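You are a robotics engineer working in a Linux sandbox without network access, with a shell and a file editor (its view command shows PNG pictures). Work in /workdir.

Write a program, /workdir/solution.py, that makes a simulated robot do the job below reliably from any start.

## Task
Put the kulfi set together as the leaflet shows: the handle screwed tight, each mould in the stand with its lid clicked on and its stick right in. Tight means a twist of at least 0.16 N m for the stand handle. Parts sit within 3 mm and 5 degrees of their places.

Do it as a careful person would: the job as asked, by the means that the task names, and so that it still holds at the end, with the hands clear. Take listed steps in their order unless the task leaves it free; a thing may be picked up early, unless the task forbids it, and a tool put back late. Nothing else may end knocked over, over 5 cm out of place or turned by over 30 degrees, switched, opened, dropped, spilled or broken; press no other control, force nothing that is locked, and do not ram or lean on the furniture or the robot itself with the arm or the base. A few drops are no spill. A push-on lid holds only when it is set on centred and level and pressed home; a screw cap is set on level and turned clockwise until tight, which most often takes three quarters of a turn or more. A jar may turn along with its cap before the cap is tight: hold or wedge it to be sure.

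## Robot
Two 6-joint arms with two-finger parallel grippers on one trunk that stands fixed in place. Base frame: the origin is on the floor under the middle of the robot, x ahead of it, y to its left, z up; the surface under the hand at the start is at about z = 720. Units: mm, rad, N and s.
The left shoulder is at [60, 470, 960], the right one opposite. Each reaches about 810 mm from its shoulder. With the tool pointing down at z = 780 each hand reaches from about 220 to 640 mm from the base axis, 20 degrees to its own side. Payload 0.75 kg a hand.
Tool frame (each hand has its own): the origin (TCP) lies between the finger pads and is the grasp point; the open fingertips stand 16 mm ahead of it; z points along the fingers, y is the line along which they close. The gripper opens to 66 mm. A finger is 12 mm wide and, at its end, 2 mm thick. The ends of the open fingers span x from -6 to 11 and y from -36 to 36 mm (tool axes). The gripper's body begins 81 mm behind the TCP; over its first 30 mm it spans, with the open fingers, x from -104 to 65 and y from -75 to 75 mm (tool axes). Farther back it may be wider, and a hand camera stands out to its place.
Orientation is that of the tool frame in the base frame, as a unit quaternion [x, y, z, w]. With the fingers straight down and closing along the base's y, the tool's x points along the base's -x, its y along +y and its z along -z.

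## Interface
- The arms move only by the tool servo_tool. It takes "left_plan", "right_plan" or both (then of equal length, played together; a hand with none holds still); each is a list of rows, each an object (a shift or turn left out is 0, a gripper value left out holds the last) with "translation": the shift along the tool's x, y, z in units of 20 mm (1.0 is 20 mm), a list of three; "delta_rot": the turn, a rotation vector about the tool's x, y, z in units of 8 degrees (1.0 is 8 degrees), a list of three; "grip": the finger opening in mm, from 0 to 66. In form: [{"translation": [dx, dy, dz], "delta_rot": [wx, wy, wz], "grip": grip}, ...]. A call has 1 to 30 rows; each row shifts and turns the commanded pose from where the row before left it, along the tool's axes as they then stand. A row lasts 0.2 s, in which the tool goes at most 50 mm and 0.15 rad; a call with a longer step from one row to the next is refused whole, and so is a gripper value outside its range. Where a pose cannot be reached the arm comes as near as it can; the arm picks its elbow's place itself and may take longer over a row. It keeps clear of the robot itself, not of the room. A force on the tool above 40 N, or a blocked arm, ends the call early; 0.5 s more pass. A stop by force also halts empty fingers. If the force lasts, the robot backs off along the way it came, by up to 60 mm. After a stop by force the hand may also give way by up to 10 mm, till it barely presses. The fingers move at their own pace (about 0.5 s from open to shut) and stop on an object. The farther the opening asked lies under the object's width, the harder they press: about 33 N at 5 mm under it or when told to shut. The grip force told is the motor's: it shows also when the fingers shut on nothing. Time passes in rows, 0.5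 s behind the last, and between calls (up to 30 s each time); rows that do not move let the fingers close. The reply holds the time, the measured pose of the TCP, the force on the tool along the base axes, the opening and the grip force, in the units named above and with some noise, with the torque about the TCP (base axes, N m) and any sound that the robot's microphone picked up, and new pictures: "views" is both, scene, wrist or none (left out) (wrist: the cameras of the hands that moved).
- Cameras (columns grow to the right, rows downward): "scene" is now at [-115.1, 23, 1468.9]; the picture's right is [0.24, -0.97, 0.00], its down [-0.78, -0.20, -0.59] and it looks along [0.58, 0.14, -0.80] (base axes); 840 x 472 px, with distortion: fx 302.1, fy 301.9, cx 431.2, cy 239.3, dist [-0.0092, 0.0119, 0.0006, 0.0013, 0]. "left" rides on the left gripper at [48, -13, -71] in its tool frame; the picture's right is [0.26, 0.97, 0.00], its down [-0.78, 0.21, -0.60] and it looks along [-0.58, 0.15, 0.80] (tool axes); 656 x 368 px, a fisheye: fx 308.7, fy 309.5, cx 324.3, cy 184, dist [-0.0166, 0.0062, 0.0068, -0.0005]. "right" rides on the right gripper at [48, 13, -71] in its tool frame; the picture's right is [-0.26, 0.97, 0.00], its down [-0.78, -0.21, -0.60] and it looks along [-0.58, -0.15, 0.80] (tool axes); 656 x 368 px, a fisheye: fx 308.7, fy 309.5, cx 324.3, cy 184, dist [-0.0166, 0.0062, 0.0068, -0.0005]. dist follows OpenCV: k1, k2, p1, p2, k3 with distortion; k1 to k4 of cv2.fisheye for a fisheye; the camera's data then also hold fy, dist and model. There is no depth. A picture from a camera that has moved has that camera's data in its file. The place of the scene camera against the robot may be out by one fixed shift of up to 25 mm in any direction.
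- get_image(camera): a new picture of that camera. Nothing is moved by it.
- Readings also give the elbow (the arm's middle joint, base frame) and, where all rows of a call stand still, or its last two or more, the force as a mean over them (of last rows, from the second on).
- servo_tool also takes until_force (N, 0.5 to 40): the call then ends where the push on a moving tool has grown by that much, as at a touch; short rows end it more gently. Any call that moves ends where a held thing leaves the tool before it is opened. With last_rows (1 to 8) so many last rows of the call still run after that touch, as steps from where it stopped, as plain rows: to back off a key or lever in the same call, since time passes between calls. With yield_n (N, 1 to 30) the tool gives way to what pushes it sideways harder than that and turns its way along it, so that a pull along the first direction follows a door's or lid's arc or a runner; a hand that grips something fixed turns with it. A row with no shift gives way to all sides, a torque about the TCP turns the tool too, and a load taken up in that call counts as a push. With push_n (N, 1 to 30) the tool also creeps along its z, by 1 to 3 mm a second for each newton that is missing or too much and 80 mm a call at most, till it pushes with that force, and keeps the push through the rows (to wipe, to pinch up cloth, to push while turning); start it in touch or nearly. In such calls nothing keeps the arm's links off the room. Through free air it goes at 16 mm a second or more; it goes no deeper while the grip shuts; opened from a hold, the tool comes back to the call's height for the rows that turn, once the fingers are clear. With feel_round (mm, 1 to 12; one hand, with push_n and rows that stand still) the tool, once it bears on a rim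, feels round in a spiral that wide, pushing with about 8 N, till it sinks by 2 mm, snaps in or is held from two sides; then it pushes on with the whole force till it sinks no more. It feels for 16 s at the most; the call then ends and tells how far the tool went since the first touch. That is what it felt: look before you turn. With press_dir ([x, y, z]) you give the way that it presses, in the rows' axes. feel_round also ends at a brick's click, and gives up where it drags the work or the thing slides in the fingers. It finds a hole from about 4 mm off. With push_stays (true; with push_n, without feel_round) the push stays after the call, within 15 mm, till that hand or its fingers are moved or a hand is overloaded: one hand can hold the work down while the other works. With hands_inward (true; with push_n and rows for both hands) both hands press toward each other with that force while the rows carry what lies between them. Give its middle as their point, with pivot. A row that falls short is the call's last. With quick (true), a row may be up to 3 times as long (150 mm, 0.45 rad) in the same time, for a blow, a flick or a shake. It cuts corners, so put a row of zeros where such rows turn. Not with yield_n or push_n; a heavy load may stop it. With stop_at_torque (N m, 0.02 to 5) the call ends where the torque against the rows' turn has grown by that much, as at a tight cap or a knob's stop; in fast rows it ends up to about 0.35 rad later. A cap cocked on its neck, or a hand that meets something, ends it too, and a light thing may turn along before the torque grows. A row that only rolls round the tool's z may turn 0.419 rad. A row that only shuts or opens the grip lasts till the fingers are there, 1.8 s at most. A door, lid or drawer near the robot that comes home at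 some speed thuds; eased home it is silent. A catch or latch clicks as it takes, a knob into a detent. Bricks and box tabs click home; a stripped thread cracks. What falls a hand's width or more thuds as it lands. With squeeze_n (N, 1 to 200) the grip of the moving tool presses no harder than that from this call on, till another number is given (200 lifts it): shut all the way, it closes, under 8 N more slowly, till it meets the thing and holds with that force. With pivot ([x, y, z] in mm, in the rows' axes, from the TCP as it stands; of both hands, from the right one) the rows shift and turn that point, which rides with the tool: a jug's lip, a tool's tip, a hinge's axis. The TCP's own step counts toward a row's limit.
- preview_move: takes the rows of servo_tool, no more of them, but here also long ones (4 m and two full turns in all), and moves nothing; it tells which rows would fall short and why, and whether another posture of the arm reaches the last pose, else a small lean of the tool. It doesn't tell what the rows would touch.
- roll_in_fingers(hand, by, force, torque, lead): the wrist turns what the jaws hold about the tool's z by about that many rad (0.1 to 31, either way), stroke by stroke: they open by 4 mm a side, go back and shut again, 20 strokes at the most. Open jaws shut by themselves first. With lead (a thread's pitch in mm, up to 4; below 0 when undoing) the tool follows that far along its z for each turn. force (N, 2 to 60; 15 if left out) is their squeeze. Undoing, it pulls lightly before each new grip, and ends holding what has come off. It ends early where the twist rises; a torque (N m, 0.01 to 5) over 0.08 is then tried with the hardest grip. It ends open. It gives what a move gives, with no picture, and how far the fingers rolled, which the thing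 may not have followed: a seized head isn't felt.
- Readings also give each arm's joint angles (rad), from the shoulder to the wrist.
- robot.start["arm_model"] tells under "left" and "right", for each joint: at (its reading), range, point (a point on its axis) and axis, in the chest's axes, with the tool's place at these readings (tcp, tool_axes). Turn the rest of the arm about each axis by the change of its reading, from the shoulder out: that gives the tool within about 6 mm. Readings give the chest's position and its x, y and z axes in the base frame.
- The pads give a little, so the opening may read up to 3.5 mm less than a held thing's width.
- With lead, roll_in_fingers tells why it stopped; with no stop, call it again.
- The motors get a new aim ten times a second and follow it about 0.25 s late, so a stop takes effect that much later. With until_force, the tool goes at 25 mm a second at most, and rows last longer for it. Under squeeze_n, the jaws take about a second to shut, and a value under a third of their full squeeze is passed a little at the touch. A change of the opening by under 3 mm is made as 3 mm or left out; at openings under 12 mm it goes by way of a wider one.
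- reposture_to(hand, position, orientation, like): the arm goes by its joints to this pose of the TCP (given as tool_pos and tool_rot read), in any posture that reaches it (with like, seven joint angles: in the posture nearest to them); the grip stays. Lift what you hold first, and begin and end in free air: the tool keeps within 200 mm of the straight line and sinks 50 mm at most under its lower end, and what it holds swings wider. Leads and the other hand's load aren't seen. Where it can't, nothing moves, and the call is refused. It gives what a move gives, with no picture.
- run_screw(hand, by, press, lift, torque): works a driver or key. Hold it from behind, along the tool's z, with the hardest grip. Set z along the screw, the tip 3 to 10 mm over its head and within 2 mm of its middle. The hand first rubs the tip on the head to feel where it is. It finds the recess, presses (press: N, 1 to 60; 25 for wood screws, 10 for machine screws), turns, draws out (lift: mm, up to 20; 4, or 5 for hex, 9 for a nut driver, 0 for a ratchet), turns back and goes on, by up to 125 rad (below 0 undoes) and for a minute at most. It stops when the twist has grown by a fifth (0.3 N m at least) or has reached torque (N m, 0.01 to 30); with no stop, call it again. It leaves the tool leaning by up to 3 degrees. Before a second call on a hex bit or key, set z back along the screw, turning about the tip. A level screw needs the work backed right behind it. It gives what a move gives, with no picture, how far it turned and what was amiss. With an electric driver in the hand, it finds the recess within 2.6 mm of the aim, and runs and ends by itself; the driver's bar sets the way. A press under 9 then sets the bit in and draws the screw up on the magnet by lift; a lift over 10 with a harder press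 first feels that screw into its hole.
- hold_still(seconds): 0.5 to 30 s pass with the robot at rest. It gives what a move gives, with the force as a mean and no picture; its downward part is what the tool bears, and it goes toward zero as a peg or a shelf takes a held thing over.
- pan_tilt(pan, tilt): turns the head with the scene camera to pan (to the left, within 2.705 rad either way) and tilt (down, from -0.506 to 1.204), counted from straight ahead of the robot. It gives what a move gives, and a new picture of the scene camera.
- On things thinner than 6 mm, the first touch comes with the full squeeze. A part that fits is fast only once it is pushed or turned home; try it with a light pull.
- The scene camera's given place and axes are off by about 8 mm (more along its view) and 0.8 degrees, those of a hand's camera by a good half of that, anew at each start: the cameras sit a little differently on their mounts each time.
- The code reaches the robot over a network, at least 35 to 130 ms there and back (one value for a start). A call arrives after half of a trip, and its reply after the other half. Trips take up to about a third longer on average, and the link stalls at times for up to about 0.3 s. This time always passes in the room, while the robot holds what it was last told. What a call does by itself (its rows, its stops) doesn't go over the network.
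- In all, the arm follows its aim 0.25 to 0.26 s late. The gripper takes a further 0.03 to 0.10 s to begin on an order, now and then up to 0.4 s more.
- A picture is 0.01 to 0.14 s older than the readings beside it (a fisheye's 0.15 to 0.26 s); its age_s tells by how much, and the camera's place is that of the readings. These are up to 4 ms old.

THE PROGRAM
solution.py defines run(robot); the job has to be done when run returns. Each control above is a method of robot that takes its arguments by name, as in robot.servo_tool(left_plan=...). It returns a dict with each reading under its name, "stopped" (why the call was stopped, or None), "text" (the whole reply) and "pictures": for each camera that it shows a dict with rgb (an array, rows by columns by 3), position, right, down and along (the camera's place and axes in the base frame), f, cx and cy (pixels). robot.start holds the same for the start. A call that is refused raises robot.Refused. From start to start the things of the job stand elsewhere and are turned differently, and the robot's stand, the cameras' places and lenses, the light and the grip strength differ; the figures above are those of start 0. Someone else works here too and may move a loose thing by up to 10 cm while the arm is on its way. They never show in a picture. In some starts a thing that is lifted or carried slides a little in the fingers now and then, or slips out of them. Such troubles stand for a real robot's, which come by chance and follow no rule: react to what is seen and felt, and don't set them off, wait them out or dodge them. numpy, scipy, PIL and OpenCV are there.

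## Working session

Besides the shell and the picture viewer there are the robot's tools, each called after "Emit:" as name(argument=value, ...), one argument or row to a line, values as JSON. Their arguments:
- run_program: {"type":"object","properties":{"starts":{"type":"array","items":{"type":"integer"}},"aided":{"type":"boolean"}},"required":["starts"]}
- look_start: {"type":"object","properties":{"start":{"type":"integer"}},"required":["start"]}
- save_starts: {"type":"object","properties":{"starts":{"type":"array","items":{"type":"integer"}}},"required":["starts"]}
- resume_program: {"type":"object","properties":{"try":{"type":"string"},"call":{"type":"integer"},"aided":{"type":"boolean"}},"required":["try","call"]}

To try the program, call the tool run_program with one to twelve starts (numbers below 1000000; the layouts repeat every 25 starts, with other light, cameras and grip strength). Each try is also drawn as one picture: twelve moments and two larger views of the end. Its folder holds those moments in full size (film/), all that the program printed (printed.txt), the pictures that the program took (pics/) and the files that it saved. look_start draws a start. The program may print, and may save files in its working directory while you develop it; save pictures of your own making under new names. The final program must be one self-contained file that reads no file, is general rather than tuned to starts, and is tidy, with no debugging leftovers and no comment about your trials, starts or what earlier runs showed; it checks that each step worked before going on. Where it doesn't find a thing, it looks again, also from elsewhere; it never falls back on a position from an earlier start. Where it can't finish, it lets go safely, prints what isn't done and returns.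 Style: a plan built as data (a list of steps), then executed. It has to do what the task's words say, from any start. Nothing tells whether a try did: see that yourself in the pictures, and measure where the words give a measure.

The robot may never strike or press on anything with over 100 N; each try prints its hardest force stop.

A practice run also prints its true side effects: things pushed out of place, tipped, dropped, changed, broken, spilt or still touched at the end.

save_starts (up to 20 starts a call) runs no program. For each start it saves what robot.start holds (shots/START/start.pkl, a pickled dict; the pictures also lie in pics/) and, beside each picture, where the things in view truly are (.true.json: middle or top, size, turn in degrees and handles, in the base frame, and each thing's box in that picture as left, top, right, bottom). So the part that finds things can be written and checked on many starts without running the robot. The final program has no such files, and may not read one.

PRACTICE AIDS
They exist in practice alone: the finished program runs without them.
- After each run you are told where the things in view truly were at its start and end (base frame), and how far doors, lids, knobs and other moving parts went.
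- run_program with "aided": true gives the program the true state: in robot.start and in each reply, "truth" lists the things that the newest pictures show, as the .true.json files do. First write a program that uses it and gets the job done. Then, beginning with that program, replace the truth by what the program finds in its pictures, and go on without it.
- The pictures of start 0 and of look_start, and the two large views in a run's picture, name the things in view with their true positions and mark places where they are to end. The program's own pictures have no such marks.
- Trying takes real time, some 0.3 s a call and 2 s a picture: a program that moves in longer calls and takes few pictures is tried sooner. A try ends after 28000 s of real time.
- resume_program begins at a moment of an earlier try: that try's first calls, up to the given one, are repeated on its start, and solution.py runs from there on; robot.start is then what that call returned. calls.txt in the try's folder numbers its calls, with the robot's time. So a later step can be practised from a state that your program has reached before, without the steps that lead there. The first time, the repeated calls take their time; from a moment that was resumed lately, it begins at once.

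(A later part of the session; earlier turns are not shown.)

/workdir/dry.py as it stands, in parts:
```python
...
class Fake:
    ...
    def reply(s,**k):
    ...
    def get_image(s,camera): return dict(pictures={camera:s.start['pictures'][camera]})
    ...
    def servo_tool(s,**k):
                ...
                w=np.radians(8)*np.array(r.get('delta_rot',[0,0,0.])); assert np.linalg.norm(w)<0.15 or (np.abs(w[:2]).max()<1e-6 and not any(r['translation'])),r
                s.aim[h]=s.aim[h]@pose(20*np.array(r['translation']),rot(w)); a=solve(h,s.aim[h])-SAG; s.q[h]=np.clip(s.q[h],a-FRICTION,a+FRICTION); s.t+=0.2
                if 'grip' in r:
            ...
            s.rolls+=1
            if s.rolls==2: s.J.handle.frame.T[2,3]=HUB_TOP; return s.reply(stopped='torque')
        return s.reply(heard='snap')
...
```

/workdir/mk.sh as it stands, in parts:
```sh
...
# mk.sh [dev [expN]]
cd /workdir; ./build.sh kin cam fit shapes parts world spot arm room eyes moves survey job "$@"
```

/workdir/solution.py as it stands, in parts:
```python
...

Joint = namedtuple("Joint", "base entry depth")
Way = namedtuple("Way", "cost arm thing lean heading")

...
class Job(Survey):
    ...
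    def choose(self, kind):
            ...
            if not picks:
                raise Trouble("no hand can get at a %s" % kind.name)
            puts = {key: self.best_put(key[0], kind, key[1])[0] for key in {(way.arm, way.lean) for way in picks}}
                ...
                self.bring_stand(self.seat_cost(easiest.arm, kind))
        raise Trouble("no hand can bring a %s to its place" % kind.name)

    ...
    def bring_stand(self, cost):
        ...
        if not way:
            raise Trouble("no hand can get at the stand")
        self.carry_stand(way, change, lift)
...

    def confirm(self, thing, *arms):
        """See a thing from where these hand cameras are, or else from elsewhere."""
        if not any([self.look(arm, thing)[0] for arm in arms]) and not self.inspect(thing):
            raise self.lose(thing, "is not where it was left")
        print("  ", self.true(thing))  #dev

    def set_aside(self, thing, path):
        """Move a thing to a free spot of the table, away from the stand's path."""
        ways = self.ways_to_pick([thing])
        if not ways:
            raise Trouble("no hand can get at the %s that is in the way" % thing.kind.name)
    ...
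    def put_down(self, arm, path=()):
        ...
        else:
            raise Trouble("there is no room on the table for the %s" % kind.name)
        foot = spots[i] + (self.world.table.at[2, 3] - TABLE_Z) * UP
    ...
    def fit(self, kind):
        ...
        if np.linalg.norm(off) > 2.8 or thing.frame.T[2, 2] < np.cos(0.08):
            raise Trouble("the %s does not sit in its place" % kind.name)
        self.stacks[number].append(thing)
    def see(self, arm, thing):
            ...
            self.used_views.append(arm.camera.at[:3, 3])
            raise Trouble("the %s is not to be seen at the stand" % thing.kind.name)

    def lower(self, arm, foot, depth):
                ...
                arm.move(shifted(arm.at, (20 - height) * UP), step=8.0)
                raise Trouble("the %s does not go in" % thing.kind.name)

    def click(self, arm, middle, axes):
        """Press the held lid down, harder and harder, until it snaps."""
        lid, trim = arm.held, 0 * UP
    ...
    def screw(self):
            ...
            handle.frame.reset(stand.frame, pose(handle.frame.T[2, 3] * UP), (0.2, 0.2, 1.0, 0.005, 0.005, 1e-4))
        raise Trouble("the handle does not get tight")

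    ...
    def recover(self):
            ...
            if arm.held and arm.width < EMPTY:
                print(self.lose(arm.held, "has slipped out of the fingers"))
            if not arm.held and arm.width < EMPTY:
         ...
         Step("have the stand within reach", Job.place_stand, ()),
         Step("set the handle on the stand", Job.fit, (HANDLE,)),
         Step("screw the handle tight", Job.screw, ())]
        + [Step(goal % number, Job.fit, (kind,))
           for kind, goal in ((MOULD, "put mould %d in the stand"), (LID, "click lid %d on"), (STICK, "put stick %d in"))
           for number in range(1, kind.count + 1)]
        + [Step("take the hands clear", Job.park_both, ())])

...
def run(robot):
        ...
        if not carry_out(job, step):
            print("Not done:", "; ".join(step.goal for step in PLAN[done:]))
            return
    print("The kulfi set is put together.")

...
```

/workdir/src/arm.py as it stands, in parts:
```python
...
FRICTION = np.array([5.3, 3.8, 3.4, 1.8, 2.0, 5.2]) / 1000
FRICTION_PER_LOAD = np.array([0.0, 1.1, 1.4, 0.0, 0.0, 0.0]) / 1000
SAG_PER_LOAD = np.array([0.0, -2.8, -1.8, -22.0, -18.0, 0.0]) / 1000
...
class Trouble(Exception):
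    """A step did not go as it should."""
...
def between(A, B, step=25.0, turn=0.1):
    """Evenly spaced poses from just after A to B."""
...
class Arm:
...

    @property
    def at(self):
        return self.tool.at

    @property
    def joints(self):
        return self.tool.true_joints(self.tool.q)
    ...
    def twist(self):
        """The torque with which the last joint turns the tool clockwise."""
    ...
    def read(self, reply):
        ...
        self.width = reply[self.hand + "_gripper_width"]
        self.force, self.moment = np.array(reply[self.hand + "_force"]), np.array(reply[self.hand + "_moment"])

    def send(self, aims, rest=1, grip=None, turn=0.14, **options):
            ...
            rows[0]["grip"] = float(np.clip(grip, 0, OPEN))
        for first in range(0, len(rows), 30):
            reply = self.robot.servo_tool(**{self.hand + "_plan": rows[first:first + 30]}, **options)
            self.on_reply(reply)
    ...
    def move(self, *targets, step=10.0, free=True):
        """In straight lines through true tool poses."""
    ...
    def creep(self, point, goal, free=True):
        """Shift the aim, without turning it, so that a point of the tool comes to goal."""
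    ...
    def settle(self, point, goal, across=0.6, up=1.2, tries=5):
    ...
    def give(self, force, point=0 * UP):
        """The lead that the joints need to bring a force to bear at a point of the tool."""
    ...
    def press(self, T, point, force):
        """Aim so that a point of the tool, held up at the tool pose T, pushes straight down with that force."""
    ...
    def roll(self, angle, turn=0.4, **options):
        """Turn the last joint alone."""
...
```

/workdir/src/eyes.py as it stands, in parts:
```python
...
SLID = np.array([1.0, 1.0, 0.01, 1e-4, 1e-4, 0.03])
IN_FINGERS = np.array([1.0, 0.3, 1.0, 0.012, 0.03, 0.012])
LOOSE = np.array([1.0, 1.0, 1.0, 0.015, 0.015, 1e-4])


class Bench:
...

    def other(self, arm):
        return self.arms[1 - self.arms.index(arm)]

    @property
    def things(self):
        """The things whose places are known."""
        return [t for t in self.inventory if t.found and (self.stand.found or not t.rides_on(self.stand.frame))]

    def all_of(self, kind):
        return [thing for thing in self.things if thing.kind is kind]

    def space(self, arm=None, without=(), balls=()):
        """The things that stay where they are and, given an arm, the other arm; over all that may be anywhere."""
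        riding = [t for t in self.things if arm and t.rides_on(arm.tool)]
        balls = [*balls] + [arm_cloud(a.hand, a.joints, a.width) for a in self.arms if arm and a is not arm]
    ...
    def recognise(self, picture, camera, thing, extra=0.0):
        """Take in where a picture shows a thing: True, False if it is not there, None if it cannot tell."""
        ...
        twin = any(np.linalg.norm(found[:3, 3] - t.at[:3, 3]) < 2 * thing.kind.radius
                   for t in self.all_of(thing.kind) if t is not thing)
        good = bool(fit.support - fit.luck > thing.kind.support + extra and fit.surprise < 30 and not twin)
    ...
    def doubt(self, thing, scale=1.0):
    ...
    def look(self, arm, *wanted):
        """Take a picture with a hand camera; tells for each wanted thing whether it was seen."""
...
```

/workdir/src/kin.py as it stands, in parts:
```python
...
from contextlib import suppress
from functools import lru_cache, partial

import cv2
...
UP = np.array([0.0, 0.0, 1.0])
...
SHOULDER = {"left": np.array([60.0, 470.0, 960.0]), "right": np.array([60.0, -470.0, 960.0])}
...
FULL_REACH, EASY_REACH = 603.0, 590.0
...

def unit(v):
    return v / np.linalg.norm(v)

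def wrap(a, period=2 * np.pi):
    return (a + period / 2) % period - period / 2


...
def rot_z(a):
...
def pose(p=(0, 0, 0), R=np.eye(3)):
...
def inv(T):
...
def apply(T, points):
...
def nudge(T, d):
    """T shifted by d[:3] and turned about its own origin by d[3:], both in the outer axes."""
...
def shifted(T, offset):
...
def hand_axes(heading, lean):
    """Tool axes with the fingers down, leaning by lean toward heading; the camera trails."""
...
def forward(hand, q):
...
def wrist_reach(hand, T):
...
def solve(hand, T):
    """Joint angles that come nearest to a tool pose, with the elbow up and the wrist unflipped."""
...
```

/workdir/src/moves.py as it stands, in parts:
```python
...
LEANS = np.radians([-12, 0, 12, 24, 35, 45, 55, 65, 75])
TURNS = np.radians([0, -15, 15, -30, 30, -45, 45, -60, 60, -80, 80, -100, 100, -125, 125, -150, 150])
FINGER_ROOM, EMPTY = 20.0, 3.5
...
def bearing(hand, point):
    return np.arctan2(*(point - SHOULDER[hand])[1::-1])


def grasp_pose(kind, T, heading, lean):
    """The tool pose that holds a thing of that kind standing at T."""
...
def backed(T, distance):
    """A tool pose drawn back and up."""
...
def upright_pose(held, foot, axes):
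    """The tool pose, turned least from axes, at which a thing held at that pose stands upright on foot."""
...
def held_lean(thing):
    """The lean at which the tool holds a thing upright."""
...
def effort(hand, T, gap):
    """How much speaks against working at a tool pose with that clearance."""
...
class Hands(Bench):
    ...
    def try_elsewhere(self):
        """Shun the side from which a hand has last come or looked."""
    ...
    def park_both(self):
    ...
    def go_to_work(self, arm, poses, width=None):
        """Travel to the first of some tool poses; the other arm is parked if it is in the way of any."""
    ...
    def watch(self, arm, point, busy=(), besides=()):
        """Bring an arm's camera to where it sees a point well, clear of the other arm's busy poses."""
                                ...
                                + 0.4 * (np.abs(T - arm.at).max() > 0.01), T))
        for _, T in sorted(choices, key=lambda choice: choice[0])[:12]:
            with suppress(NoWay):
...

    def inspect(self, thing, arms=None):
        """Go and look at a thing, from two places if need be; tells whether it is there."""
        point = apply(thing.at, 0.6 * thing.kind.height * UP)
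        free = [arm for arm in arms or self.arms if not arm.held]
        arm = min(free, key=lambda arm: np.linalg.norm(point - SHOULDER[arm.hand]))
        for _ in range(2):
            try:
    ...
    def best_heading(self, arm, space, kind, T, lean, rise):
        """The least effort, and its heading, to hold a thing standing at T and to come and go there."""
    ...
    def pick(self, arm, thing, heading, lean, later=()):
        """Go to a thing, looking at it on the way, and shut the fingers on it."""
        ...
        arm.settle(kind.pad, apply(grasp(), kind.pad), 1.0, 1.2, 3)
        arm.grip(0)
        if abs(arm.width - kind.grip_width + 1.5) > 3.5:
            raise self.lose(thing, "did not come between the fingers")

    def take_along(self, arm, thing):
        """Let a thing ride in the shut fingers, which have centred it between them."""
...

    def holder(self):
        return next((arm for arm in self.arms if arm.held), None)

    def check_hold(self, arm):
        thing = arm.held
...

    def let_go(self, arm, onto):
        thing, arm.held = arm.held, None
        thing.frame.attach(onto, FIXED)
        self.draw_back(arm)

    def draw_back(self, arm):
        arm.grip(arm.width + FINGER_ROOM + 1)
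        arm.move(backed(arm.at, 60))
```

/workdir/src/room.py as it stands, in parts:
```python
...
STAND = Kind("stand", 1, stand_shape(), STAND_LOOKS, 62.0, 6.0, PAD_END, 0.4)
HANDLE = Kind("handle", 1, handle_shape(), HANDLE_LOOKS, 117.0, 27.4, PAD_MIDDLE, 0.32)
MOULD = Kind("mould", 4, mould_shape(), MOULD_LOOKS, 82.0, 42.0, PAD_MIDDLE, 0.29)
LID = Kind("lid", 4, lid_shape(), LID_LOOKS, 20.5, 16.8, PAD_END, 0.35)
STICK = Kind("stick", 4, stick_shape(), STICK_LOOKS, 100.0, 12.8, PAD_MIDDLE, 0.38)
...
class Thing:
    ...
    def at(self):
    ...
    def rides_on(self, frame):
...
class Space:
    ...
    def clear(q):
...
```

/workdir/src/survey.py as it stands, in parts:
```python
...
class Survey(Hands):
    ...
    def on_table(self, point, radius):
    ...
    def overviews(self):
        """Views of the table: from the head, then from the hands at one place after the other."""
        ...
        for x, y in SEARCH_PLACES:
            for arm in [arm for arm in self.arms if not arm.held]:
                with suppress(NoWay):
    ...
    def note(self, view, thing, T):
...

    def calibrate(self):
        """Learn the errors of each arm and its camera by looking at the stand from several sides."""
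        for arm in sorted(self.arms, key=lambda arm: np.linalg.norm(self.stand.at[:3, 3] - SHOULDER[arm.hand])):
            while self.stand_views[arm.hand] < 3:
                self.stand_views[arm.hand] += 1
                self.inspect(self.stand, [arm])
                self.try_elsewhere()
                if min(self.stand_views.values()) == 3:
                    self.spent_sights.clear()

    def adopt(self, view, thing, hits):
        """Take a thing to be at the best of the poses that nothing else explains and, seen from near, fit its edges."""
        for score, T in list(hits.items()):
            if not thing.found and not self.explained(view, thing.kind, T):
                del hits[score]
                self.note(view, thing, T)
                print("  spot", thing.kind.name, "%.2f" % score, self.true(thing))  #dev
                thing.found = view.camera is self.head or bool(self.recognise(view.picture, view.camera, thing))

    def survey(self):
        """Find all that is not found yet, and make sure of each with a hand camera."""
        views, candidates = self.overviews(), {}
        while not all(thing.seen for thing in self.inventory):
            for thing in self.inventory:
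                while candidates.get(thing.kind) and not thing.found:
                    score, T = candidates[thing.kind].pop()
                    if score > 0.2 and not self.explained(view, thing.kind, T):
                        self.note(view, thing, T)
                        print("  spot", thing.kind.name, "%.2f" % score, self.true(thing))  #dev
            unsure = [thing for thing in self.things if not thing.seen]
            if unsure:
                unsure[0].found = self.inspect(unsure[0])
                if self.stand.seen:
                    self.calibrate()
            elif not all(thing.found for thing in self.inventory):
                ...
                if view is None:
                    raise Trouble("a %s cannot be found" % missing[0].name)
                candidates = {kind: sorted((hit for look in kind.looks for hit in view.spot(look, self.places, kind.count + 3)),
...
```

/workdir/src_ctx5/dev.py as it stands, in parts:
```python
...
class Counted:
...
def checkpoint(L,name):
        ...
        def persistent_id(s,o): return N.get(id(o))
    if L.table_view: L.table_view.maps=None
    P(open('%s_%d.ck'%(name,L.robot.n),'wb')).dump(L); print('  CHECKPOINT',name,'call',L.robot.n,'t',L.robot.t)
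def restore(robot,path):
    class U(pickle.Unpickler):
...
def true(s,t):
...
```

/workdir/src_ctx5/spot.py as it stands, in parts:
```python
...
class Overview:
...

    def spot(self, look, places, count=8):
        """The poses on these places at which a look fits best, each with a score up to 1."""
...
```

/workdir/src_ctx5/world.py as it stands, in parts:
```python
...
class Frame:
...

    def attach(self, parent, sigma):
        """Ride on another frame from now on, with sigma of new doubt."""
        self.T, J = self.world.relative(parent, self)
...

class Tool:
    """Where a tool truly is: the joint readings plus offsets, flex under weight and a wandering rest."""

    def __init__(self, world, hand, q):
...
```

```bash
cd /workdir && cp src/job.py src/job_old.py && cat > src/carry.py <<'EOF'
from survey import *  #dev
# ---------------------------------------------------------------- moving things about the table

Way = namedtuple("Way", "cost arm thing lean heading")

EASY = 1.2
STAND_WEIGHT = 5.0


def lean_cost(lean):
    return 1.5 * (lean - 0.15) ** 2 + 2 * max(0.0, -lean)


def carry_poses(way, change, count=9):
    """Tool poses along a shift and turn of the thing that is held that way."""
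    return [grasp_pose(way.thing.kind, shifted(way.thing.at, share * change[:3]), way.heading + share * change[5], way.lean)
            for share in np.linspace(0, 1, count)]


class Carrier(Survey):
    def rise(self, thing):
        """How far a thing has to be lifted to come free."""
        if thing.rides_on(self.stand.frame):
            return {MOULD: 55.0, STICK: 85.0}.get(thing.kind, 25.0)
        return 52.0 if thing.kind is STICK else 25.0

    def ways_to_pick(self, things):
        """The ways to pick up any one of these things, the easiest first."""
        ways = [Way(cost + lean_cost(lean), arm, thing, lean, heading)
                for thing in things for space in [self.space(without=[thing])] for arm in self.free_arms for lean in LEANS
                for cost, heading in [self.best_heading(arm, space, thing.kind, thing.at, lean, self.rise(thing))]
                if np.isfinite(cost)]
        if not ways:
            raise Trouble("no hand can get at a %s" % things[0].kind.name)
        return sorted(ways, key=first)

    def take(self, way):
        self.pick(way.arm, way.thing, way.heading, way.lean)
        self.take_along(way.arm, way.thing)
        way.arm.move(shifted(way.arm.at, rise * UP))
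        self.check_hold(way.arm)

    def put_down(self, arm, path=()):
        """Stand the held thing on a free spot of the table, away from a path of the stand."""
        thing, kind, lean = arm.held, arm.held.kind, held_lean(arm.held)
        space = self.space(without=[thing])
        taken = np.vstack([space.balls[:-1, :2]] + [apply(T, STAND.cloud[::8])[:, :2] for T in path])
        spots = [np.r_[SHOULDER[arm.hand][:2], self.world.table.at[2, 3]] + r * spoke
                 for r in range(330, 680, 30) for spoke in spokes(72)]
        near = [(max(0.0, 80 - room) / 20 + np.linalg.norm(spot - thing.at[:3, 3]) / 200, spot)
                for spot in spots if self.on_table(spot, 60.0)
                for room in [np.linalg.norm(taken - spot[:2], axis=1).min()] if room > kind.radius + 20]
        least, heading, foot = np.inf, None, None
        for base, spot in sorted(near, key=first):
            if base < least:
                cost, turn = self.best_heading(arm, space, kind, pose(spot), lean, 25.0)
                least, heading, foot = min((least, heading, foot), (base + cost / 2, turn, spot), key=first)
        if foot is None:
            raise Trouble("there is no room on the table for the %s" % kind.name)

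        def held_at(height):
            return upright_pose(thing.frame.T, foot + height * UP, hand_axes(heading, lean))

        self.go_to_work(arm, [held_at(20), held_at(0)])
        self.check_hold(arm)
        arm.move(held_at(7), step=5.0)
        arm.creep(thing.frame.T[:3, 3], foot - 0.5 * UP, free=False)
        thing.frame.attach(self.world.table, FIXED)
        thing.frame.reset(self.world.table, pose(thing.frame.T[:3, 3] * (1, 1, 0)), 2 * SLID)
        self.let_go(arm)
        self.confirm(thing, arm)

    def stand_moves(self, cost):
        """Shifts and turns of the stand, the best first, each with how high to carry it and what is in the way."""
        here, choices = self.stand.at, []
        others = [t for t in self.things if not t.rides_on(self.stand.frame) and t.frame.parent is self.world.table]
        clouds = [apply(t.at, t.kind.cloud)[::3] for t in others]
        points, owner = np.vstack(clouds), np.repeat(np.arange(len(others)), [len(c) for c in clouds])
        shifts = [0 * UP] + [r * spoke for r in (25, 50, 80, 110, 145, 180, 220, 260, 310) for spoke in spokes(24)]
        changes = [np.r_[shift, 0, 0, turn] for shift in shifts if self.on_table(here[:3, 3] + shift, 95.0)
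                   for turn in np.radians(np.arange(-180, 181, 15))]
        rated = [(cost(nudge(here, d)) + np.linalg.norm(d[:3]) / 250 + 0.15 * abs(d[5]), d) for d in changes]
        for base, change in sorted(rated, key=first):
            if sum(choice[0] < base for choice in choices) > 40:
                break
            poses = between(here, nudge(here, change), 30.0, 0.3)
            gaps = np.array([np.abs(apply(inv(T), points)[:, :2]).max(1) - PLATE for T in poses])
            swept = {others[k] for k in owner[gaps.min(0) < 7]}
            blocking = {others[k] for k in owner[gaps[-1] < 14]} | {t for t in swept if t.kind is not LID}
            if all(t.kind in (MOULD, LID, HANDLE) for t in blocking):
                lift = 38.0 if swept - blocking else 10.0
                choices.append((base + 2.5 * len(blocking) + lift / 30, change, lift, blocking))
        return [choice[1:] for choice in sorted(choices, key=first)]

    def bring_stand(self, cost):
        """Carry the stand to where the cost is least, after clearing its path."""
        for change, lift, blocking in self.stand_moves(cost):
            if np.linalg.norm(change[:3]) < 30 and abs(change[5]) < 0.3:
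                return
            if self.way_to_carry(change, lift, blocking):
                print("STAND", self.stand.at[:2, 3], change[[0, 1, 5]], lift, [t.kind.name for t in blocking])  #dev
                for thing in blocking:
                    self.take(self.ways_to_pick([thing])[0])
                    self.put_down(self.holder(), [nudge(self.stand.at, change * share) for share in np.linspace(0, 1, 9)])
                return self.carry_stand(change, lift)

    def way_to_carry(self, change, lift, without=()):
        """The easiest way to hold the stand, by its handle or else its stud, all through a move; or None."""
        grip = self.handle if self.handle.rides_on(self.stand.frame) else self.stand
        width, ways = grip.kind.grip_width + FINGER_ROOM, []
        space = self.space(without=[grip, *without])
        rest = self.space(without=[t for t in self.things if t.rides_on(self.stand.frame)] + [*without])
        for arm in self.free_arms:
            for lean in LEANS[1:-1]:
                for heading in bearing(arm.hand, grip.at[:3, 3]) + TURNS:
                    way = Way(lean_cost(lean), arm, grip, lean, heading)
                    ends = carry_poses(way, change, 2)
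                    if max(wrist_reach(arm.hand, T) for T in ends) < EASY_REACH:
                        ways.append(way._replace(cost=way.cost + sum(effort(arm.hand, T, 20) for T in ends)))
        for way in sorted(ways, key=first)[:25]:
            poses = carry_poses(way, change)
            moving = [shifted(T, lift * UP) for T in poses] + [poses[-1], backed(poses[-1], 60)]
            if (space.least(way.arm, [poses[0], backed(poses[0], 30), backed(poses[0], 70)], width) > 4
                    and rest.least(way.arm, moving, width) > 8
                    and np.abs(np.diff([solve(way.arm.hand, T) for T in poses], axis=0)).max() < 1):
                return way
        return None

    def carry_stand(self, change, lift):
        way = self.way_to_carry(change, lift)
        if not way:
            raise Trouble("no hand can get at the stand")
        arm = way.arm
        self.pick(arm, way.thing, way.heading, way.lean, carry_poses(way, change))
        start, hold, trim = self.stand.at, inv(self.stand.at) @ arm.at, arm.trim
        try:
            arm.trim = trim + arm.give(STAND_WEIGHT * UP)
            arm.settle(0 * UP, arm.at[:3, 3] + lift * UP, 4.0, 2.5, 3)
            self.state(arm, "lifted")  #dev
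            arm.move(*[shifted(nudge(start, change * share), lift * UP) @ hold for share in np.linspace(0, 1, 5)], step=12.0)
            self.state(arm, "carried")  #dev
        finally:
            arm.trim = trim
            self.set_stand_down(arm, hold)

    def set_stand_down(self, arm, hold):
        """Leave the stand under the hand, which has had the pose hold in the stand's axes."""
        T = inv(self.world.table.at) @ arm.at @ inv(hold)
        self.stand.frame.reset(self.world.table, pose(T[:3, 3] * (1, 1, 0), rot_z(azimuth(T[:3, 0]))), 3 * SLID)
        if arm.width > EMPTY:
            arm.move(self.stand.at @ hold, step=3.0, free=False)
            arm.creep(0 * UP, (self.stand.at @ hold)[:3, 3] - UP, free=False)
        self.state(arm, "down")  #dev
        self.let_go(arm)
        self.confirm(self.stand, arm)
EOF
cat > src/job.py <<'EOF'
from carry import *  #dev
# ---------------------------------------------------------------- putting the set together

# Where a part goes in: the thing that takes it, the middle of the opening in that thing's axes, and how deep.
Joint = namedtuple("Joint", "base entry depth")

ON_STAND = (MOULD, LID, STICK)
HUB = len(SEATS)
PLACES = [*SEATS, 0 * UP]
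LID_FOOT = SEAT_TOP + MOULD_HEIGHT - LID_OVERLAP
FOOT_HEIGHT = {HANDLE: HUB_TOP, MOULD: SEAT_TOP, LID: LID_FOOT, STICK: LID_FOOT + LID_HEIGHT - STICK_SHOULDER}
THREAD_LENGTH = 4.9
SCREW_REACH, SET_REACH = 555.0, 690.0
HALF_STROKE = 2.75
SNUG, TIGHT, WELL_TIGHT = 0.12, 0.18, 0.28


def likely_middle(misses):
    """Where an opening most likely is, from where it seems to be, after a part has missed it at these offsets."""
    spots = box(np.linspace(-4, 4, 33), np.linspace(-4, 4, 33), [0])
    odds = np.exp(-(spots ** 2).sum(1) / 3)
    for miss in misses:
        odds *= 1 - 0.8 * np.exp(-((spots - miss)[:, :2] ** 2).sum(1) / 5)
    return spots[np.argmax(odds)]


class Job(Carrier):
    def __init__(self, robot):
        super().__init__(robot)
        self.stacks = [[] for _ in PLACES]
        self.clicked, self.misses = {}, []
        self.in_doubt, self.tight, self.looked_over = True, False, False

    # ------------------------------------------------------------ what is done and what is open

    def has_fitted(self, kind, count):
        return kind.count - len(self.loose(kind)) >= count

    def loose(self, kind):
        return [t for t in self.inventory if t.kind is kind and not any(t in stack for stack in self.stacks)]

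    def loosen(self, thing):
        """Count a part, and those on it, as not fitted any more."""
        for stack in self.stacks:
            if thing in stack:
                del stack[stack.index(thing):]

    def lose(self, thing, reason):
        self.loosen(thing)
        return super().lose(thing, reason)

    def open_joints(self, kind):
        """The joints that a part of that kind can go into next, by the number of their place."""
        if kind is HANDLE:
            return {HUB: Joint(self.stand, STUD_TOP * UP, STUD_TOP - HUB_TOP - THREAD_LENGTH * (not self.tight))}
        return {number: Joint(self.stand, SEATS[number] + RING_TOP * UP, RING_TOP - SEAT_TOP) if kind is MOULD else
                Joint(stack[-1], MOULD_HEIGHT * UP, LID_OVERLAP) if kind is LID else
                Joint(stack[-1], LID_HEIGHT * UP, STICK_SHOULDER)
                for number, stack in enumerate(self.stacks[:HUB]) if len(stack) == ON_STAND.index(kind)}

    def expect_in(self, thing, joint):
        thing.frame.reset(joint.base.frame, pose(joint.entry - joint.depth * UP), SET_IN)

    def check_seat(self, thing, number):
        T = inv(self.stand.at) @ thing.at
        height = FOOT_HEIGHT[thing.kind] + THREAD_LENGTH * (thing is self.handle and not self.tight)
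        off = apply(T, thing.kind.height / 2 * UP) - PLACES[number] - (height + thing.kind.height / 2) * UP
        print("FITTED", thing.kind.name, number, off, T[:2, 2], "t", self.robot.t)  #dev
        if np.linalg.norm(off) > 2.8 or T[2, 2] < np.cos(0.08):
            self.loosen(thing)
            raise Trouble("the %s does not sit in its place" % thing.kind.name)

    # ------------------------------------------------------------ choosing what goes where

    def best_put(self, arm, thing, lean):
        """The least effort to fit a part that is held with that lean, with the heading and the place's number."""
        best = (np.inf, None, None)
        for number, joint in self.open_joints(thing.kind).items():
            if self.clicked.get(thing, number) == number:
                space = self.space(without=[t for t in self.things if t.rides_on(thing.frame)]
                                   + [joint.base] * (joint.base is not self.stand))
                home = pose(apply(joint.base.at, joint.entry) - joint.depth * UP)
                best = min(best, (*self.best_heading(arm, space, thing.kind, home, lean, joint.depth + 22), number), key=first)
        return best

    def choose(self, kind):
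        """The easiest way to pick up a part of that kind so that it can be fitted; the stand is moved if need be."""
        askew = [thing for thing in self.loose(kind) if thing.rides_on(self.stand.frame)]
        for moves_left in (2, 1, 0):
            picks, puts = self.ways_to_pick(askew or self.loose(kind)), {}
            for way in picks:
                if (way.arm, way.lean) not in puts:
                    puts[way.arm, way.lean] = way._replace(cost=way.cost + self.best_put(way.arm, way.thing, way.lean)[0])
            best = min(puts.values(), key=first)
            print("CHOOSE", kind.name, best.arm.hand, "lean %.0f pick %.1f all %.1f" % (np.degrees(best.lean), picks[0].cost, best.cost))  #dev
            if best.cost < (picks[0].cost + EASY if moves_left == 2 and not askew else np.inf):
                return best
            if moves_left:
                self.bring_stand(self.place_cost(picks[0].arm, kind))
        raise Trouble("no hand can bring a %s to its place" % kind.name)

    def place_cost(self, arm, kind):
        """How awkward the open places are for an arm, as a function of the stand's pose."""
        seats = np.array([SEATS[number] for number in self.open_joints(MOULD if kind is HANDLE else kind)])

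        def cost(T):
            outward, to_shoulder = (seats @ T[:3, :3].T)[:, :2], (SHOULDER[arm.hand] - apply(T, seats))[:, :2]
            distance = np.linalg.norm(to_shoulder, axis=1)
            facing = (outward * to_shoulder).sum(1) / (RING_SPACING * distance)
            each = np.maximum(np.abs(distance - 440) - 70, 0) / 40 + 4 * np.maximum(-0.3 - facing, 0)
            return each.min() + np.minimum(each, 4).mean() + 5 * (kind is HANDLE and self.beyond_reach(arm, T))
        return cost

    def beyond_reach(self, setter, T):
        """By how much the stand at T is too far for that arm to set the handle on, or for any arm to turn it."""
        return max(0.0, span(self.nearest_arm(T[:3, 3]), T[:3, 3]) - SCREW_REACH, span(setter, T[:3, 3]) - SET_REACH)

    # ------------------------------------------------------------ fitting a part

    def fit(self, kind):
        """Bring one more part of that kind into its joint."""
        if not self.holder():
            self.take(self.choose(kind))
        arm = self.holder()
        thing, watcher, lean = arm.held, self.other(arm), held_lean(arm.held)
        _, heading, number = self.best_put(arm, thing, lean)
        if number is None or thing.kind is not kind:
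            self.put_down(arm)
            raise Trouble("the %s could not be fitted the way it was held" % thing.kind.name)
        joint, axes, aside = self.open_joints(kind)[number], hand_axes(heading, lean), likely_middle(self.misses)
        if thing in self.clicked:
            joint.base.frame.reset(self.stand.frame, pose(SEATS[number] + SEAT_TOP * UP), FIXED)

        def foot(height):
            return apply(joint.base.at, joint.entry) + aside + height * UP

        def held_at(height):
            return upright_pose(thing.frame.T, foot(height), axes)

        self.go_to_work(arm, [held_at(22), held_at(-joint.depth)])
        self.check_hold(arm)
        self.watch(watcher, foot(3), [backed(held_at(-joint.depth), 60), held_at(-joint.depth), held_at(8)], [thing])
        self.see(watcher, thing)
        arm.move(held_at(11), step=5.0)
        arm.creep(thing.frame.T[:3, 3], foot(5))
        self.check_hold(arm)
        self.see(watcher, thing)
        try:
            self.heard = ""
            self.lower(arm, foot, joint.depth - 3 * (kind is STICK))
            if kind is LID and thing not in self.clicked:
                self.click(arm, foot(0), axes)
                self.clicked[thing] = number
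        except Trouble:
            arm.move(shifted(arm.at, (foot(20) - thing.at[:3, 3]) * UP), step=8.0)
            raise
        finally:
            for part in [self.stand] + self.stacks[number]:
                self.doubt(part, 0.4)
        self.expect_in(thing, joint)
        self.let_go(arm)
        self.confirm(thing, arm, watcher)
        self.check_seat(thing, number)
        self.stacks[number].append(thing)

    def see(self, arm, thing):
        """Make sure of where a part is against the stand; a mould needs no more than the camera of its own hand."""
        stand_seen, seen = self.look(arm, self.stand, thing)
        if stand_seen is False:
            self.confirm(self.stand)
        if stand_seen is False or not (seen or thing.kind is MOULD):
            raise Trouble("the %s is not to be seen at the stand" % thing.kind.name)

    def lower(self, arm, foot, depth):
        """Let the held part down into its joint, but not where it is held up."""
        thing = arm.held
        arm.settle(thing.frame.T[:3, 3], foot(2.5), 0.8, 1.5, 4)
        landed = None
        for height in [h for h in (-1.5, -4, -8, -14, -23, -36, -52) if h > 2 - depth] + [-depth]:
            arm.creep(thing.frame.T[:3, 3], foot(height), free=False)
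            off = thing.at[:3, 3] - foot(height)
            landed = off + likely_middle(self.misses) if landed is None else landed
            print("    lower", height, thing.at[:3, 3] - foot(0), arm.force)  #dev
            if off[2] > (3.2 if height > -5 else 6.0):
                self.misses.append(landed)
                raise Trouble("the %s does not go in" % thing.kind.name)

    def click(self, arm, middle, axes):
        """Press the held lid down, harder and harder, until it snaps."""
        lid, trim = arm.held, 0 * UP
        for force in range(5, 34, 4):
            off = (middle - lid.at[:3, 3]) * (1, 1, 0)
            trim = np.clip(trim + 0.5 * off, -3, 3)
            stopped = arm.press(upright_pose(lid.frame.T, lid.at[:3, 3] + off + trim, axes), LID.pad, force)
            print("    press", force, lid.at[:3, 3] - middle, lid.at[:2, 2] * 57.3, arm.force)  #dev
            if stopped or "snap" in self.heard:
                break
        arm.press(upright_pose(lid.frame.T, np.r_[middle[:2], lid.at[2, 3]], axes), LID.pad, 0)
        if "snap" not in self.heard:
            raise Trouble("the lid does not click")

    # ------------------------------------------------------------ the handle

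    def set_handle_on(self):
        setter = self.holder() or self.ways_to_pick([self.handle])[0].arm
        if self.beyond_reach(setter, self.stand.at) > 10 and not self.handle.rides_on(self.stand.frame):
            if setter.held:
                self.put_down(setter)
            self.bring_stand(self.place_cost(setter, HANDLE))
        self.fit(HANDLE)

    def screw(self):
        """Turn the handle, stroke by stroke and pressing the stand down, until a slow stroke is stopped by the twist."""
        stand, handle = self.stand, self.handle
        arm = self.nearest_arm(stand.at[:3, 3])

        def on_knob(roll=-HALF_STROKE):
            upright = pose(apply(handle.at, HANDLE.grip_height * UP) - HANDLE.grip_height * UP)
            return grasp_pose(HANDLE, upright, bearing(arm.hand, stand.at[:3, 3]) - roll, 0.0)

        def stroke(angle, pace, push, twist):
            arm.move(on_knob())
            arm.settle(HANDLE.pad, apply(handle.at, HANDLE.grip_height * UP), 0.9, 2.5, 3)
            self.shut_on(arm, handle)
            arm.press(on_knob(), HANDLE.pad, push)
            stopped = arm.roll(angle, pace, stop_at_torque=twist)
            self.state(arm, "rolled %s %.2f %.2f" % (bool(stopped), twist, arm.joints[5] + HALF_STROKE))  #dev
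            arm.press(arm.at, HANDLE.pad, 0)
            arm.grip(HANDLE.grip_width + FINGER_ROOM)
            arm.roll(-HALF_STROKE - arm.joints[5])
            stand.frame.loosen(SLID * (2, 2, 1, 1, 1, 5))
            handle.frame.reset(stand.frame, pose(handle.frame.T[2, 3] * UP), (0.2, 0.2, 1.0, 0.005, 0.005, 1e-4))
            self.see(self.other(arm), handle)
            print("  foot", handle.frame.T[:3, 3], self.true(handle), self.true(stand))  #dev
            return "torque" in str(stopped)

        sweep = [on_knob(roll) for roll in np.linspace(-HALF_STROKE, HALF_STROKE, 7)]
        self.go_to_work(arm, [backed(on_knob(), 45)] + sweep, HANDLE.grip_width + FINGER_ROOM)
        self.watch(self.other(arm), apply(stand.at, 80 * UP), sweep, [handle, stand])
        self.see(self.other(arm), handle)
        print("  foot", handle.frame.T[:3, 3], self.true(handle), self.true(stand))  #dev
        wanted = WELL_TIGHT
        for _ in range(10):
            if stroke(2 * HALF_STROKE, 0.3, 8, SNUG):
                self.tight = stroke(0.56, 0.02, 14, wanted) and handle.frame.T[2, 3] < HUB_TOP + 1.5
                wanted = max(TIGHT, wanted - 0.05)
            if self.tight:
                return arm.move(backed(on_knob(), 45))
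        raise Trouble("the handle does not get tight")

    # ------------------------------------------------------------ checking and recovering

    def take_stock(self):
        """Free the hands that hold nothing, and find all things whose places are not known."""
        for arm in self.arms:
            if arm.held and arm.width < EMPTY:
                print(self.lose(arm.held, "has slipped out of the fingers"))
            if arm.shut and not arm.held:
                self.let_go(arm)
        self.survey()
        for thing in self.missing:
            if not (self.stand.found and thing.kind in FOOT_HEIGHT and self.find_on_stand(thing)):
                raise Trouble("a %s cannot be found" % thing.kind.name)
        self.in_doubt = False

    def find_on_stand(self, thing):
        """Look for a part in the joints that it may have dropped into."""
        for number, joint in self.open_joints(thing.kind).items():
            self.expect_in(thing, joint)
            thing.found = True
            thing.found = self.inspect(thing)
            if thing.found:
                if thing.kind is not LID or thing in self.clicked:
                    self.stacks[number].append(thing)
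                return True
        return False

    def look_over(self):
        """See the handle, the lids and the sticks anew, and check that each sits in its place."""
        parts = [(t, number) for number, stack in enumerate(self.stacks) for t in stack if t.kind is not MOULD]
        for thing, _ in parts:
            self.doubt(thing)
            thing.seen = False
        for thing, _ in parts:
            if not thing.seen:
                self.confirm(thing)
        for thing, number in parts:
            self.check_seat(thing, number)
        self.looked_over = True

    def note_trouble(self):
        self.try_elsewhere()
        self.in_doubt = True

    def forget_troubles(self):
        self.spent_sights.clear()
        self.misses.clear()

    def give_up(self):
        """Set down what is held, and take the hands away."""
        for arm in self.arms:
            with suppress(Trouble, self.robot.Refused):
                if arm.held:
                    self.put_down(arm)
                elif arm.shut:
                    self.let_go(arm)
        with suppress(Trouble, self.robot.Refused):
            self.park_both()


# ---------------------------------------------------------------- the plan

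Step = namedtuple("Step", "goal do is_done attempts")


def make_plan(job):
    fittings = [Step(goal % count, partial(job.fit, kind), partial(job.has_fitted, kind, count), 10)
                for kind, goal in ((MOULD, "put mould %d in the stand"), (LID, "click lid %d on"), (STICK, "put stick %d in"))
                for count in range(1, kind.count + 1)]
    return [Step("find all the parts", job.take_stock, lambda: not job.in_doubt, 4),
            Step("set the handle on the stand", job.set_handle_on, partial(job.has_fitted, HANDLE, 1), 10),
            Step("screw the handle tight", job.screw, lambda: job.tight, 6),
            *fittings,
            Step("look the set over", job.look_over, lambda: job.looked_over, 4),
            Step("take the hands clear", job.park_both, job.parked, 3)]


def run(robot):
    """Always do the first step of the plan that is not done, so that what has come undone is done again."""
    robot = Counted(robot)  #dev
    job = Job(robot)
    job = dev_job(job)  #dev
    plan, failures, fewest_open = make_plan(job), Counter(), np.inf
    while undone := [step for step in plan if not step.is_done()]:
        step = undone[0]
        checkpoint(job, "s%02d" % plan.index(step))  #dev
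        if failures[step.goal] == step.attempts:
            job.give_up()
            print("Not done:", "; ".join(step.goal for step in plan if not step.is_done()))
            return
        if step.goal not in failures:
            job.forget_troubles()
        try:
            step.do()
        except (Trouble, robot.Refused, np.linalg.LinAlgError) as trouble:
            print("TROUBLE", job.robot.n, "t", job.robot.t, end=" ")  #dev
            print("%s: %s" % (step.goal, trouble))
            job.note_trouble()
        failures[step.goal] += not step.is_done()
    print("The kulfi set is put together.")
EOF
grep -h "TROUBLE" runs/02[34]_*/log.txt | cut -d' ' -f5- | sed 's/[0-9]//g' | sort | uniq -c | sort -rn; grep -n "stopped" runs/024_start42/calls.txt | head -3 | cut -c1-400
```

```text
     18 put stick  in: the stick does not go in
      8 put mould  in the stand: the right arm fell short
      6 put mould  in the stand: the left arm finds no free way
      4 set the handle on the stand: a handle cannot be found
      3 click lid  on: the lid is not where it was
      2 set the handle on the stand: the handle does not go in
      2 put mould  in the stand: the stand is not where it was
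      2 have the stand within reach: the stand is not where it was
      1 set the handle on the stand: the handle is no longer in the fingers
      1 put mould  in the stand: the mould does not sit in its place
      1 have the stand within reach: stopped in row  (left hand): the held thing left the tool; the commanded pose is now the measured one
      1 click lid  on: the lid does not go in
      1 click lid  on: stopped in row  (right hand): the held thing left the tool; the commanded pose is now the measured one
```

```bash
cd /workdir && cat > e1.py <<'EOF'
from sub import sub
sub('kin.py',("from functools import lru_cache, partial\n","from functools import lru_cache, partial\n"),
("def wrap(a, period=2 * np.pi):\n    return (a + period / 2) % period - period / 2\n","def azimuth(v):\n    return np.arctan2(v[1], v[0])\n"),
("def unit(v):","def first(items):\n    return items[0]\n\n\ndef unit(v):"))
sub('arm.py',("for first in range(0, len(rows), 30):\n            reply = self.robot.servo_tool(**{self.hand + \"_plan\": rows[first:first + 30]}, **options)",
 "for start in range(0, len(rows), 30):\n            reply = self.robot.servo_tool(**{self.hand + \"_plan\": rows[start:start + 30]}, **options)"),
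('''    @property
    def twist(self):
        """The torque with which the last joint turns the tool clockwise."""
        return -self.moment @ forward(self.hand, self.tool.q)[:3, 2]

''',''),
('''np.array(reply[self.hand + "_force"]), np.array(reply[self.hand + "_moment"])''','''np.array(reply[self.hand + "_force"]), np.array(reply[self.hand + "_moment"])  #dev'''))
sub('eyes.py',("LOOSE = np.array([1.0, 1.0, 1.0, 0.015, 0.015, 1e-4])\n","LOOSE = np.array([1.0, 1.0, 1.0, 0.015, 0.015, 1e-4])\nSET_IN = np.array([0.6, 0.6, 2.0, 0.01, 0.01, 1e-4])\n"),
('''    def other(self, arm):
        return self.arms[1 - self.arms.index(arm)]
''','''    def other(self, arm):
        return self.arms[1 - self.arms.index(arm)]

    def holder(self):
        return next((arm for arm in self.arms if arm.held), None)

    @property
    def free_arms(self):
        return [arm for arm in self.arms if not arm.held]

    @property
    def missing(self):
        return [thing for thing in self.inventory if not thing.found]
'''),
('''    def all_of(self, kind):
        return [thing for thing in self.things if thing.kind is kind]

''',''),("for t in self.all_of(thing.kind) if t is not thing)","for t in self.things if t.kind is thing.kind and t is not thing)"))
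sub('moves.py',("    return np.arctan2(*(point - SHOULDER[hand])[1::-1])\n",'''    return azimuth(point - SHOULDER[hand])


def span(arm, point):
    return np.linalg.norm((point - SHOULDER[arm.hand])[:2])


def nearest(arms, point):
    return min(arms, key=lambda arm: span(arm, point))
'''),
("key=lambda choice: choice[0]","key=first"),
('''        free = [arm for arm in arms or self.arms if not arm.held]
        arm = min(free, key=lambda arm: np.linalg.norm(point - SHOULDER[arm.hand]))
''','''        arm = arm or nearest(self.free_arms, point)
'''),("def inspect(self, thing, arms=None):","def inspect(self, thing, arm=None):"),
('''    def lose(self, thing, reason):
        """Forget where a thing is; returns the trouble to raise."""
        thing.found = thing.seen = False
''','''    def confirm(self, thing, *arms):
        """See a thing from where these hand cameras are, or else from elsewhere."""
        if not any([self.look(arm, thing)[0] for arm in arms]) and not self.inspect(thing):
            raise self.lose(thing, "is not where it was left")
        print("  ", self.true(thing))  #dev

    def lose(self, thing, reason):
        """Forget where a thing is; returns the trouble to raise."""
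        thing.found = thing.seen = self.stand.seen = False
'''),
('''        arm.grip(0)
        if abs(arm.width - kind.grip_width + 1.5) > 3.5:
''','''        self.shut_on(arm, thing)

    def shut_on(self, arm, thing):
        arm.grip(0)
        if abs(arm.width - thing.kind.grip_width + 1.5) > 3.5:
'''),
('''    def holder(self):
        return next((arm for arm in self.arms if arm.held), None)

''',''),
('''    def let_go(self, arm, onto):
        thing, arm.held = arm.held, None
        thing.frame.attach(onto, FIXED)
        self.draw_back(arm)

    def draw_back(self, arm):
''','''    def let_go(self, arm):
        arm.held = None
'''))
s=open('src/survey.py').read()
s=s[:s.index('    def calibrate(self):')]+'''    def calibrate(self):
        """Learn the errors of each arm and its camera by looking at the stand from several sides."""
        for arm in sorted(self.arms, key=lambda arm: span(arm, self.stand.at[:3, 3])):
            while self.stand_views[arm.hand] < 3:
                self.stand_views[arm.hand] += 1
                self.inspect(self.stand, arm)
                self.try_elsewhere()
                if min(self.stand_views.values()) == 3:
                    self.spent_sights.clear()

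    def adopt(self, view, thing, hits):
        """Take a thing to be at the best of the poses that nothing else explains and, seen from near, fit its edges."""
        for hit in list(hits):
            if not thing.found and not self.explained(view, thing.kind, hits[hit]):
                self.note(view, thing, hits.pop(hit))
                print("  spot", thing.kind.name, hit, self.true(thing))  #dev
                if view.camera is not self.head and not thing.seen:
                    thing.found = bool(self.recognise(view.picture, view.camera, thing, 0.04))

    def survey(self):
        """Look for all that is not seen yet, in one view after the other, and make sure of each with a hand camera."""
        views = self.overviews()
        while (kinds := {thing.kind for thing in self.inventory if not thing.seen}) and (view := next(views, None)):
            hits = {kind: dict(enumerate(view.spot_all(kind.looks, self.places, kind.count + 4))) for kind in kinds}
            while True:
                for thing in self.missing:
                    self.adopt(view, thing, hits[thing.kind])
                unsure = next((thing for thing in self.things if not thing.seen), None)
                if not unsure:
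                    break
                unsure.found = self.inspect(unsure)
                if self.stand.seen:
                    self.calibrate()
'''
s=s.replace("for arm in [arm for arm in self.arms if not arm.held]:","for arm in self.free_arms:")
open('src/survey.py','w').write(s)
s=open('src/spot.py').read().rstrip('\n')+'''

    def spot_all(self, looks, places, count):
        """The poses at which any of these looks fits, the best first."""
        hits = [hit for look in looks for hit in self.spot(look, places, count)]
        return [T for score, T in sorted(hits, key=first, reverse=True) if score > 0.2]
'''
open('src/spot.py','w').write(s.replace("places, count=8):","places, count):"))
sub('carry.py',('''        self.pick(way.arm, way.thing, way.heading, way.lean)
        self.take_along''','''        self.pick(way.arm, way.thing, way.heading, way.lean)
        rise = self.rise(way.thing)
        self.take_along'''),
('''        thing.frame.attach(self.world.table, FIXED)
        thing.frame.reset(self.world.table, pose(thing.frame.T[:3, 3] * (1, 1, 0)), 2 * SLID)
''','''        thing.frame.reset(self.world.table, pose(thing.at[:3, 3] * (1, 1, 0)), 3 * SLID)
'''))
s=open('src/world.py').read()
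a,b=s.index('\n    def attach(self'),s.index('\n\nclass Tool')
open('src/world.py','w').write(s[:a]+s[b:])
sub('job.py',("span(self.nearest_arm(T[:3, 3]), T[:3, 3]) - SCREW_REACH","min(span(arm, T[:3, 3]) for arm in self.arms) - SCREW_REACH"),
("self.nearest_arm(stand.at[:3, 3])","nearest(self.arms, stand.at[:3, 3])"),
("plan, failures, fewest_open = make_plan(job), Counter(), np.inf","plan, failures = make_plan(job), Counter()"),
('''        """Count a part, and those on it, as not fitted any more."""
        for stack in self.stacks:
            if thing in stack:
                del stack[stack.index(thing):]
''','''        """Count a part and those on it as not fitted any more, but a tight handle just as not tight."""
        for stack in self.stacks:
            if thing in stack and not (thing is self.handle and self.tight):
                del stack[stack.index(thing):]
        self.tight &= thing is not self.handle
'''),("def loosen(self, thing)","def unfit(self, thing)"),("self.loosen(thing)","self.unfit(thing)"),
('''        if stand_seen is False:
            self.confirm(self.stand)
        if stand_seen is False or not (seen or thing.kind is MOULD):
''','''        if stand_seen is False or not (seen or thing.kind is MOULD):
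            self.confirm(thing if stand_seen and thing.rides_on(self.stand.frame) else self.stand, arm)
'''))
s=open('src/dev.py').read()
s=s.replace("DEV={}\n","DEV={}\ndef dev_job(j): return j\n").replace("    if L.table_view: L.table_view.maps=None\n","    if L.table_view: L.table_view.maps=None\n    if name in ('s07','s09','s11','s16'): L.robot.get_image(camera='scene')\n")
open('src/dev.py','w').write(s)
s=open('dry.py').read()
s=s.replace("a=solve(h,s.aim[h])-SAG; s.q[h]=np.clip(s.q[h],a-FRICTION,a+FRICTION)","g=gravity_torques(h,s.q[h]); a=solve(h,s.aim[h])-SAG_PER_LOAD*g; F=FRICTION+FRICTION_PER_LOAD*abs(g); s.q[h]=np.clip(s.q[h],a-F,a+F)").replace("if s.rolls==2:","if s.rolls>=2:")
open('dry.py','w').write(s)
EOF
python3 e1.py && sed -i 's/survey job/survey carry job/' mk.sh && grep -n "wrap(\|\.attach(\|all_of\|\.rays(\|possible" src/{kin,cam,fit,shapes,parts,world,spot,arm,room,eyes,moves,survey,carry,job}.py; ./mk.sh dev && time python3 dry.py 0 1 2
```

```text
src/fit.py:119:        self.possible = len(rows)
== 0 cpu 31 robot 783 pics 175
handle L 12 0.0 all 0.0 | mould L 24 0.0 all 1.1 | mould L 24 0.0 all 1.4 | STAND [466. 189.] [0.   0.   2.09] 10.0 [] | mould L 24 0.0 all 1.5 | mould L 24 0.0 all 1.5 | mould L 24 0.0 all 1.5 | mould L 24 0.0 all 1.6 | mould L 24 0.0 all 1.6 | lid L 12 0.0 all 0.0 | lid L 12 0.0 all 0.4 | lid L 0 0.0 all 0.4 | lid L 45 0.0 all 6.5 | STAND [466.5  188.61] [-110.   -190.53   -0.79] 10.0 [] | lid R 12 0.1 all 0.1 | stick R 24 0.1 all 0.1 | stick R 24 0.3 all 0.8 | stick L 35 1.3 all 1.9 | stick R 45 1.3 all 3.0 | STAND [357.05  -2.42] [ 0.    0.   -1.57] 10.0 [] | stick R 35 1.3 all 1.9
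== 1 cpu 27 robot 775 pics 175
handle L 12 0.0 all 0.0 | mould L 24 0.0 all 0.9 | mould L 24 0.0 all 1.1 | mould L 24 0.0 all 1.6 | STAND [402.  41.] [ 0.    0.   -2.62] 10.0 [] | mould L 24 0.0 all 1.1 | mould L 24 0.0 all 1.1 | lid R 12 0.0 all 0.0 | lid L 24 0.0 all 0.7 | lid R 24 0.0 all 1.0 | lid R 35 1.6 all 3.2 | STAND [402.78  40.9 ] [-12.94 -48.3   -1.83] 10.0 [] | lid R 0 2.9 all 2.9 | stick R 12 0.0 all 0.0 | stick R 12 0.0 all 0.1 | stick R 24 0.0 all 0.9 | stick R 12 0.0 all inf | STAND [390.68  -7.41] [-21.65 -12.5    2.09] 10.0 [] | stick R 12 0.0 all 0.0
== 2 cpu 27 robot 824 pics 185
STAND [489. -39.] [-72.5  125.57  -0.79] 10.0 ['mould'] | handle L 24 0.1 all 0.1 | mould R 24 0.0 all 0.1 | mould L 24 0.0 all 0.6 | mould L 24 0.0 all 1.3 | STAND [417.83  85.44] [0.   0.   1.83] 10.0 [] | mould L 24 0.0 all 1.0 | mould L 24 0.0 all 1.2 | lid L 24 0.0 all 0.4 | lid R 12 0.0 all 0.8 | lid R 35 0.0 all 2.3 | STAND [418.17  84.52] [-55.   -95.26  -2.36] 10.0 [] | lid R 0 0.0 all 0.1 | lid R 12 0.6 all 0.7 | stick R 0 0.1 all 0.1 | stick R 12 0.1 all 0.1 | stick R 35 0.1 all 3.4 | STAND [364.44 -11.86] [-12.5  -21.65   2.62] 10.0 [] | stick R 0 0.1 all 0.1 | stick R 0 0.0 all 0.1
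real	1m26.025s
user	1m26.110s
sys	0m0.162s
```

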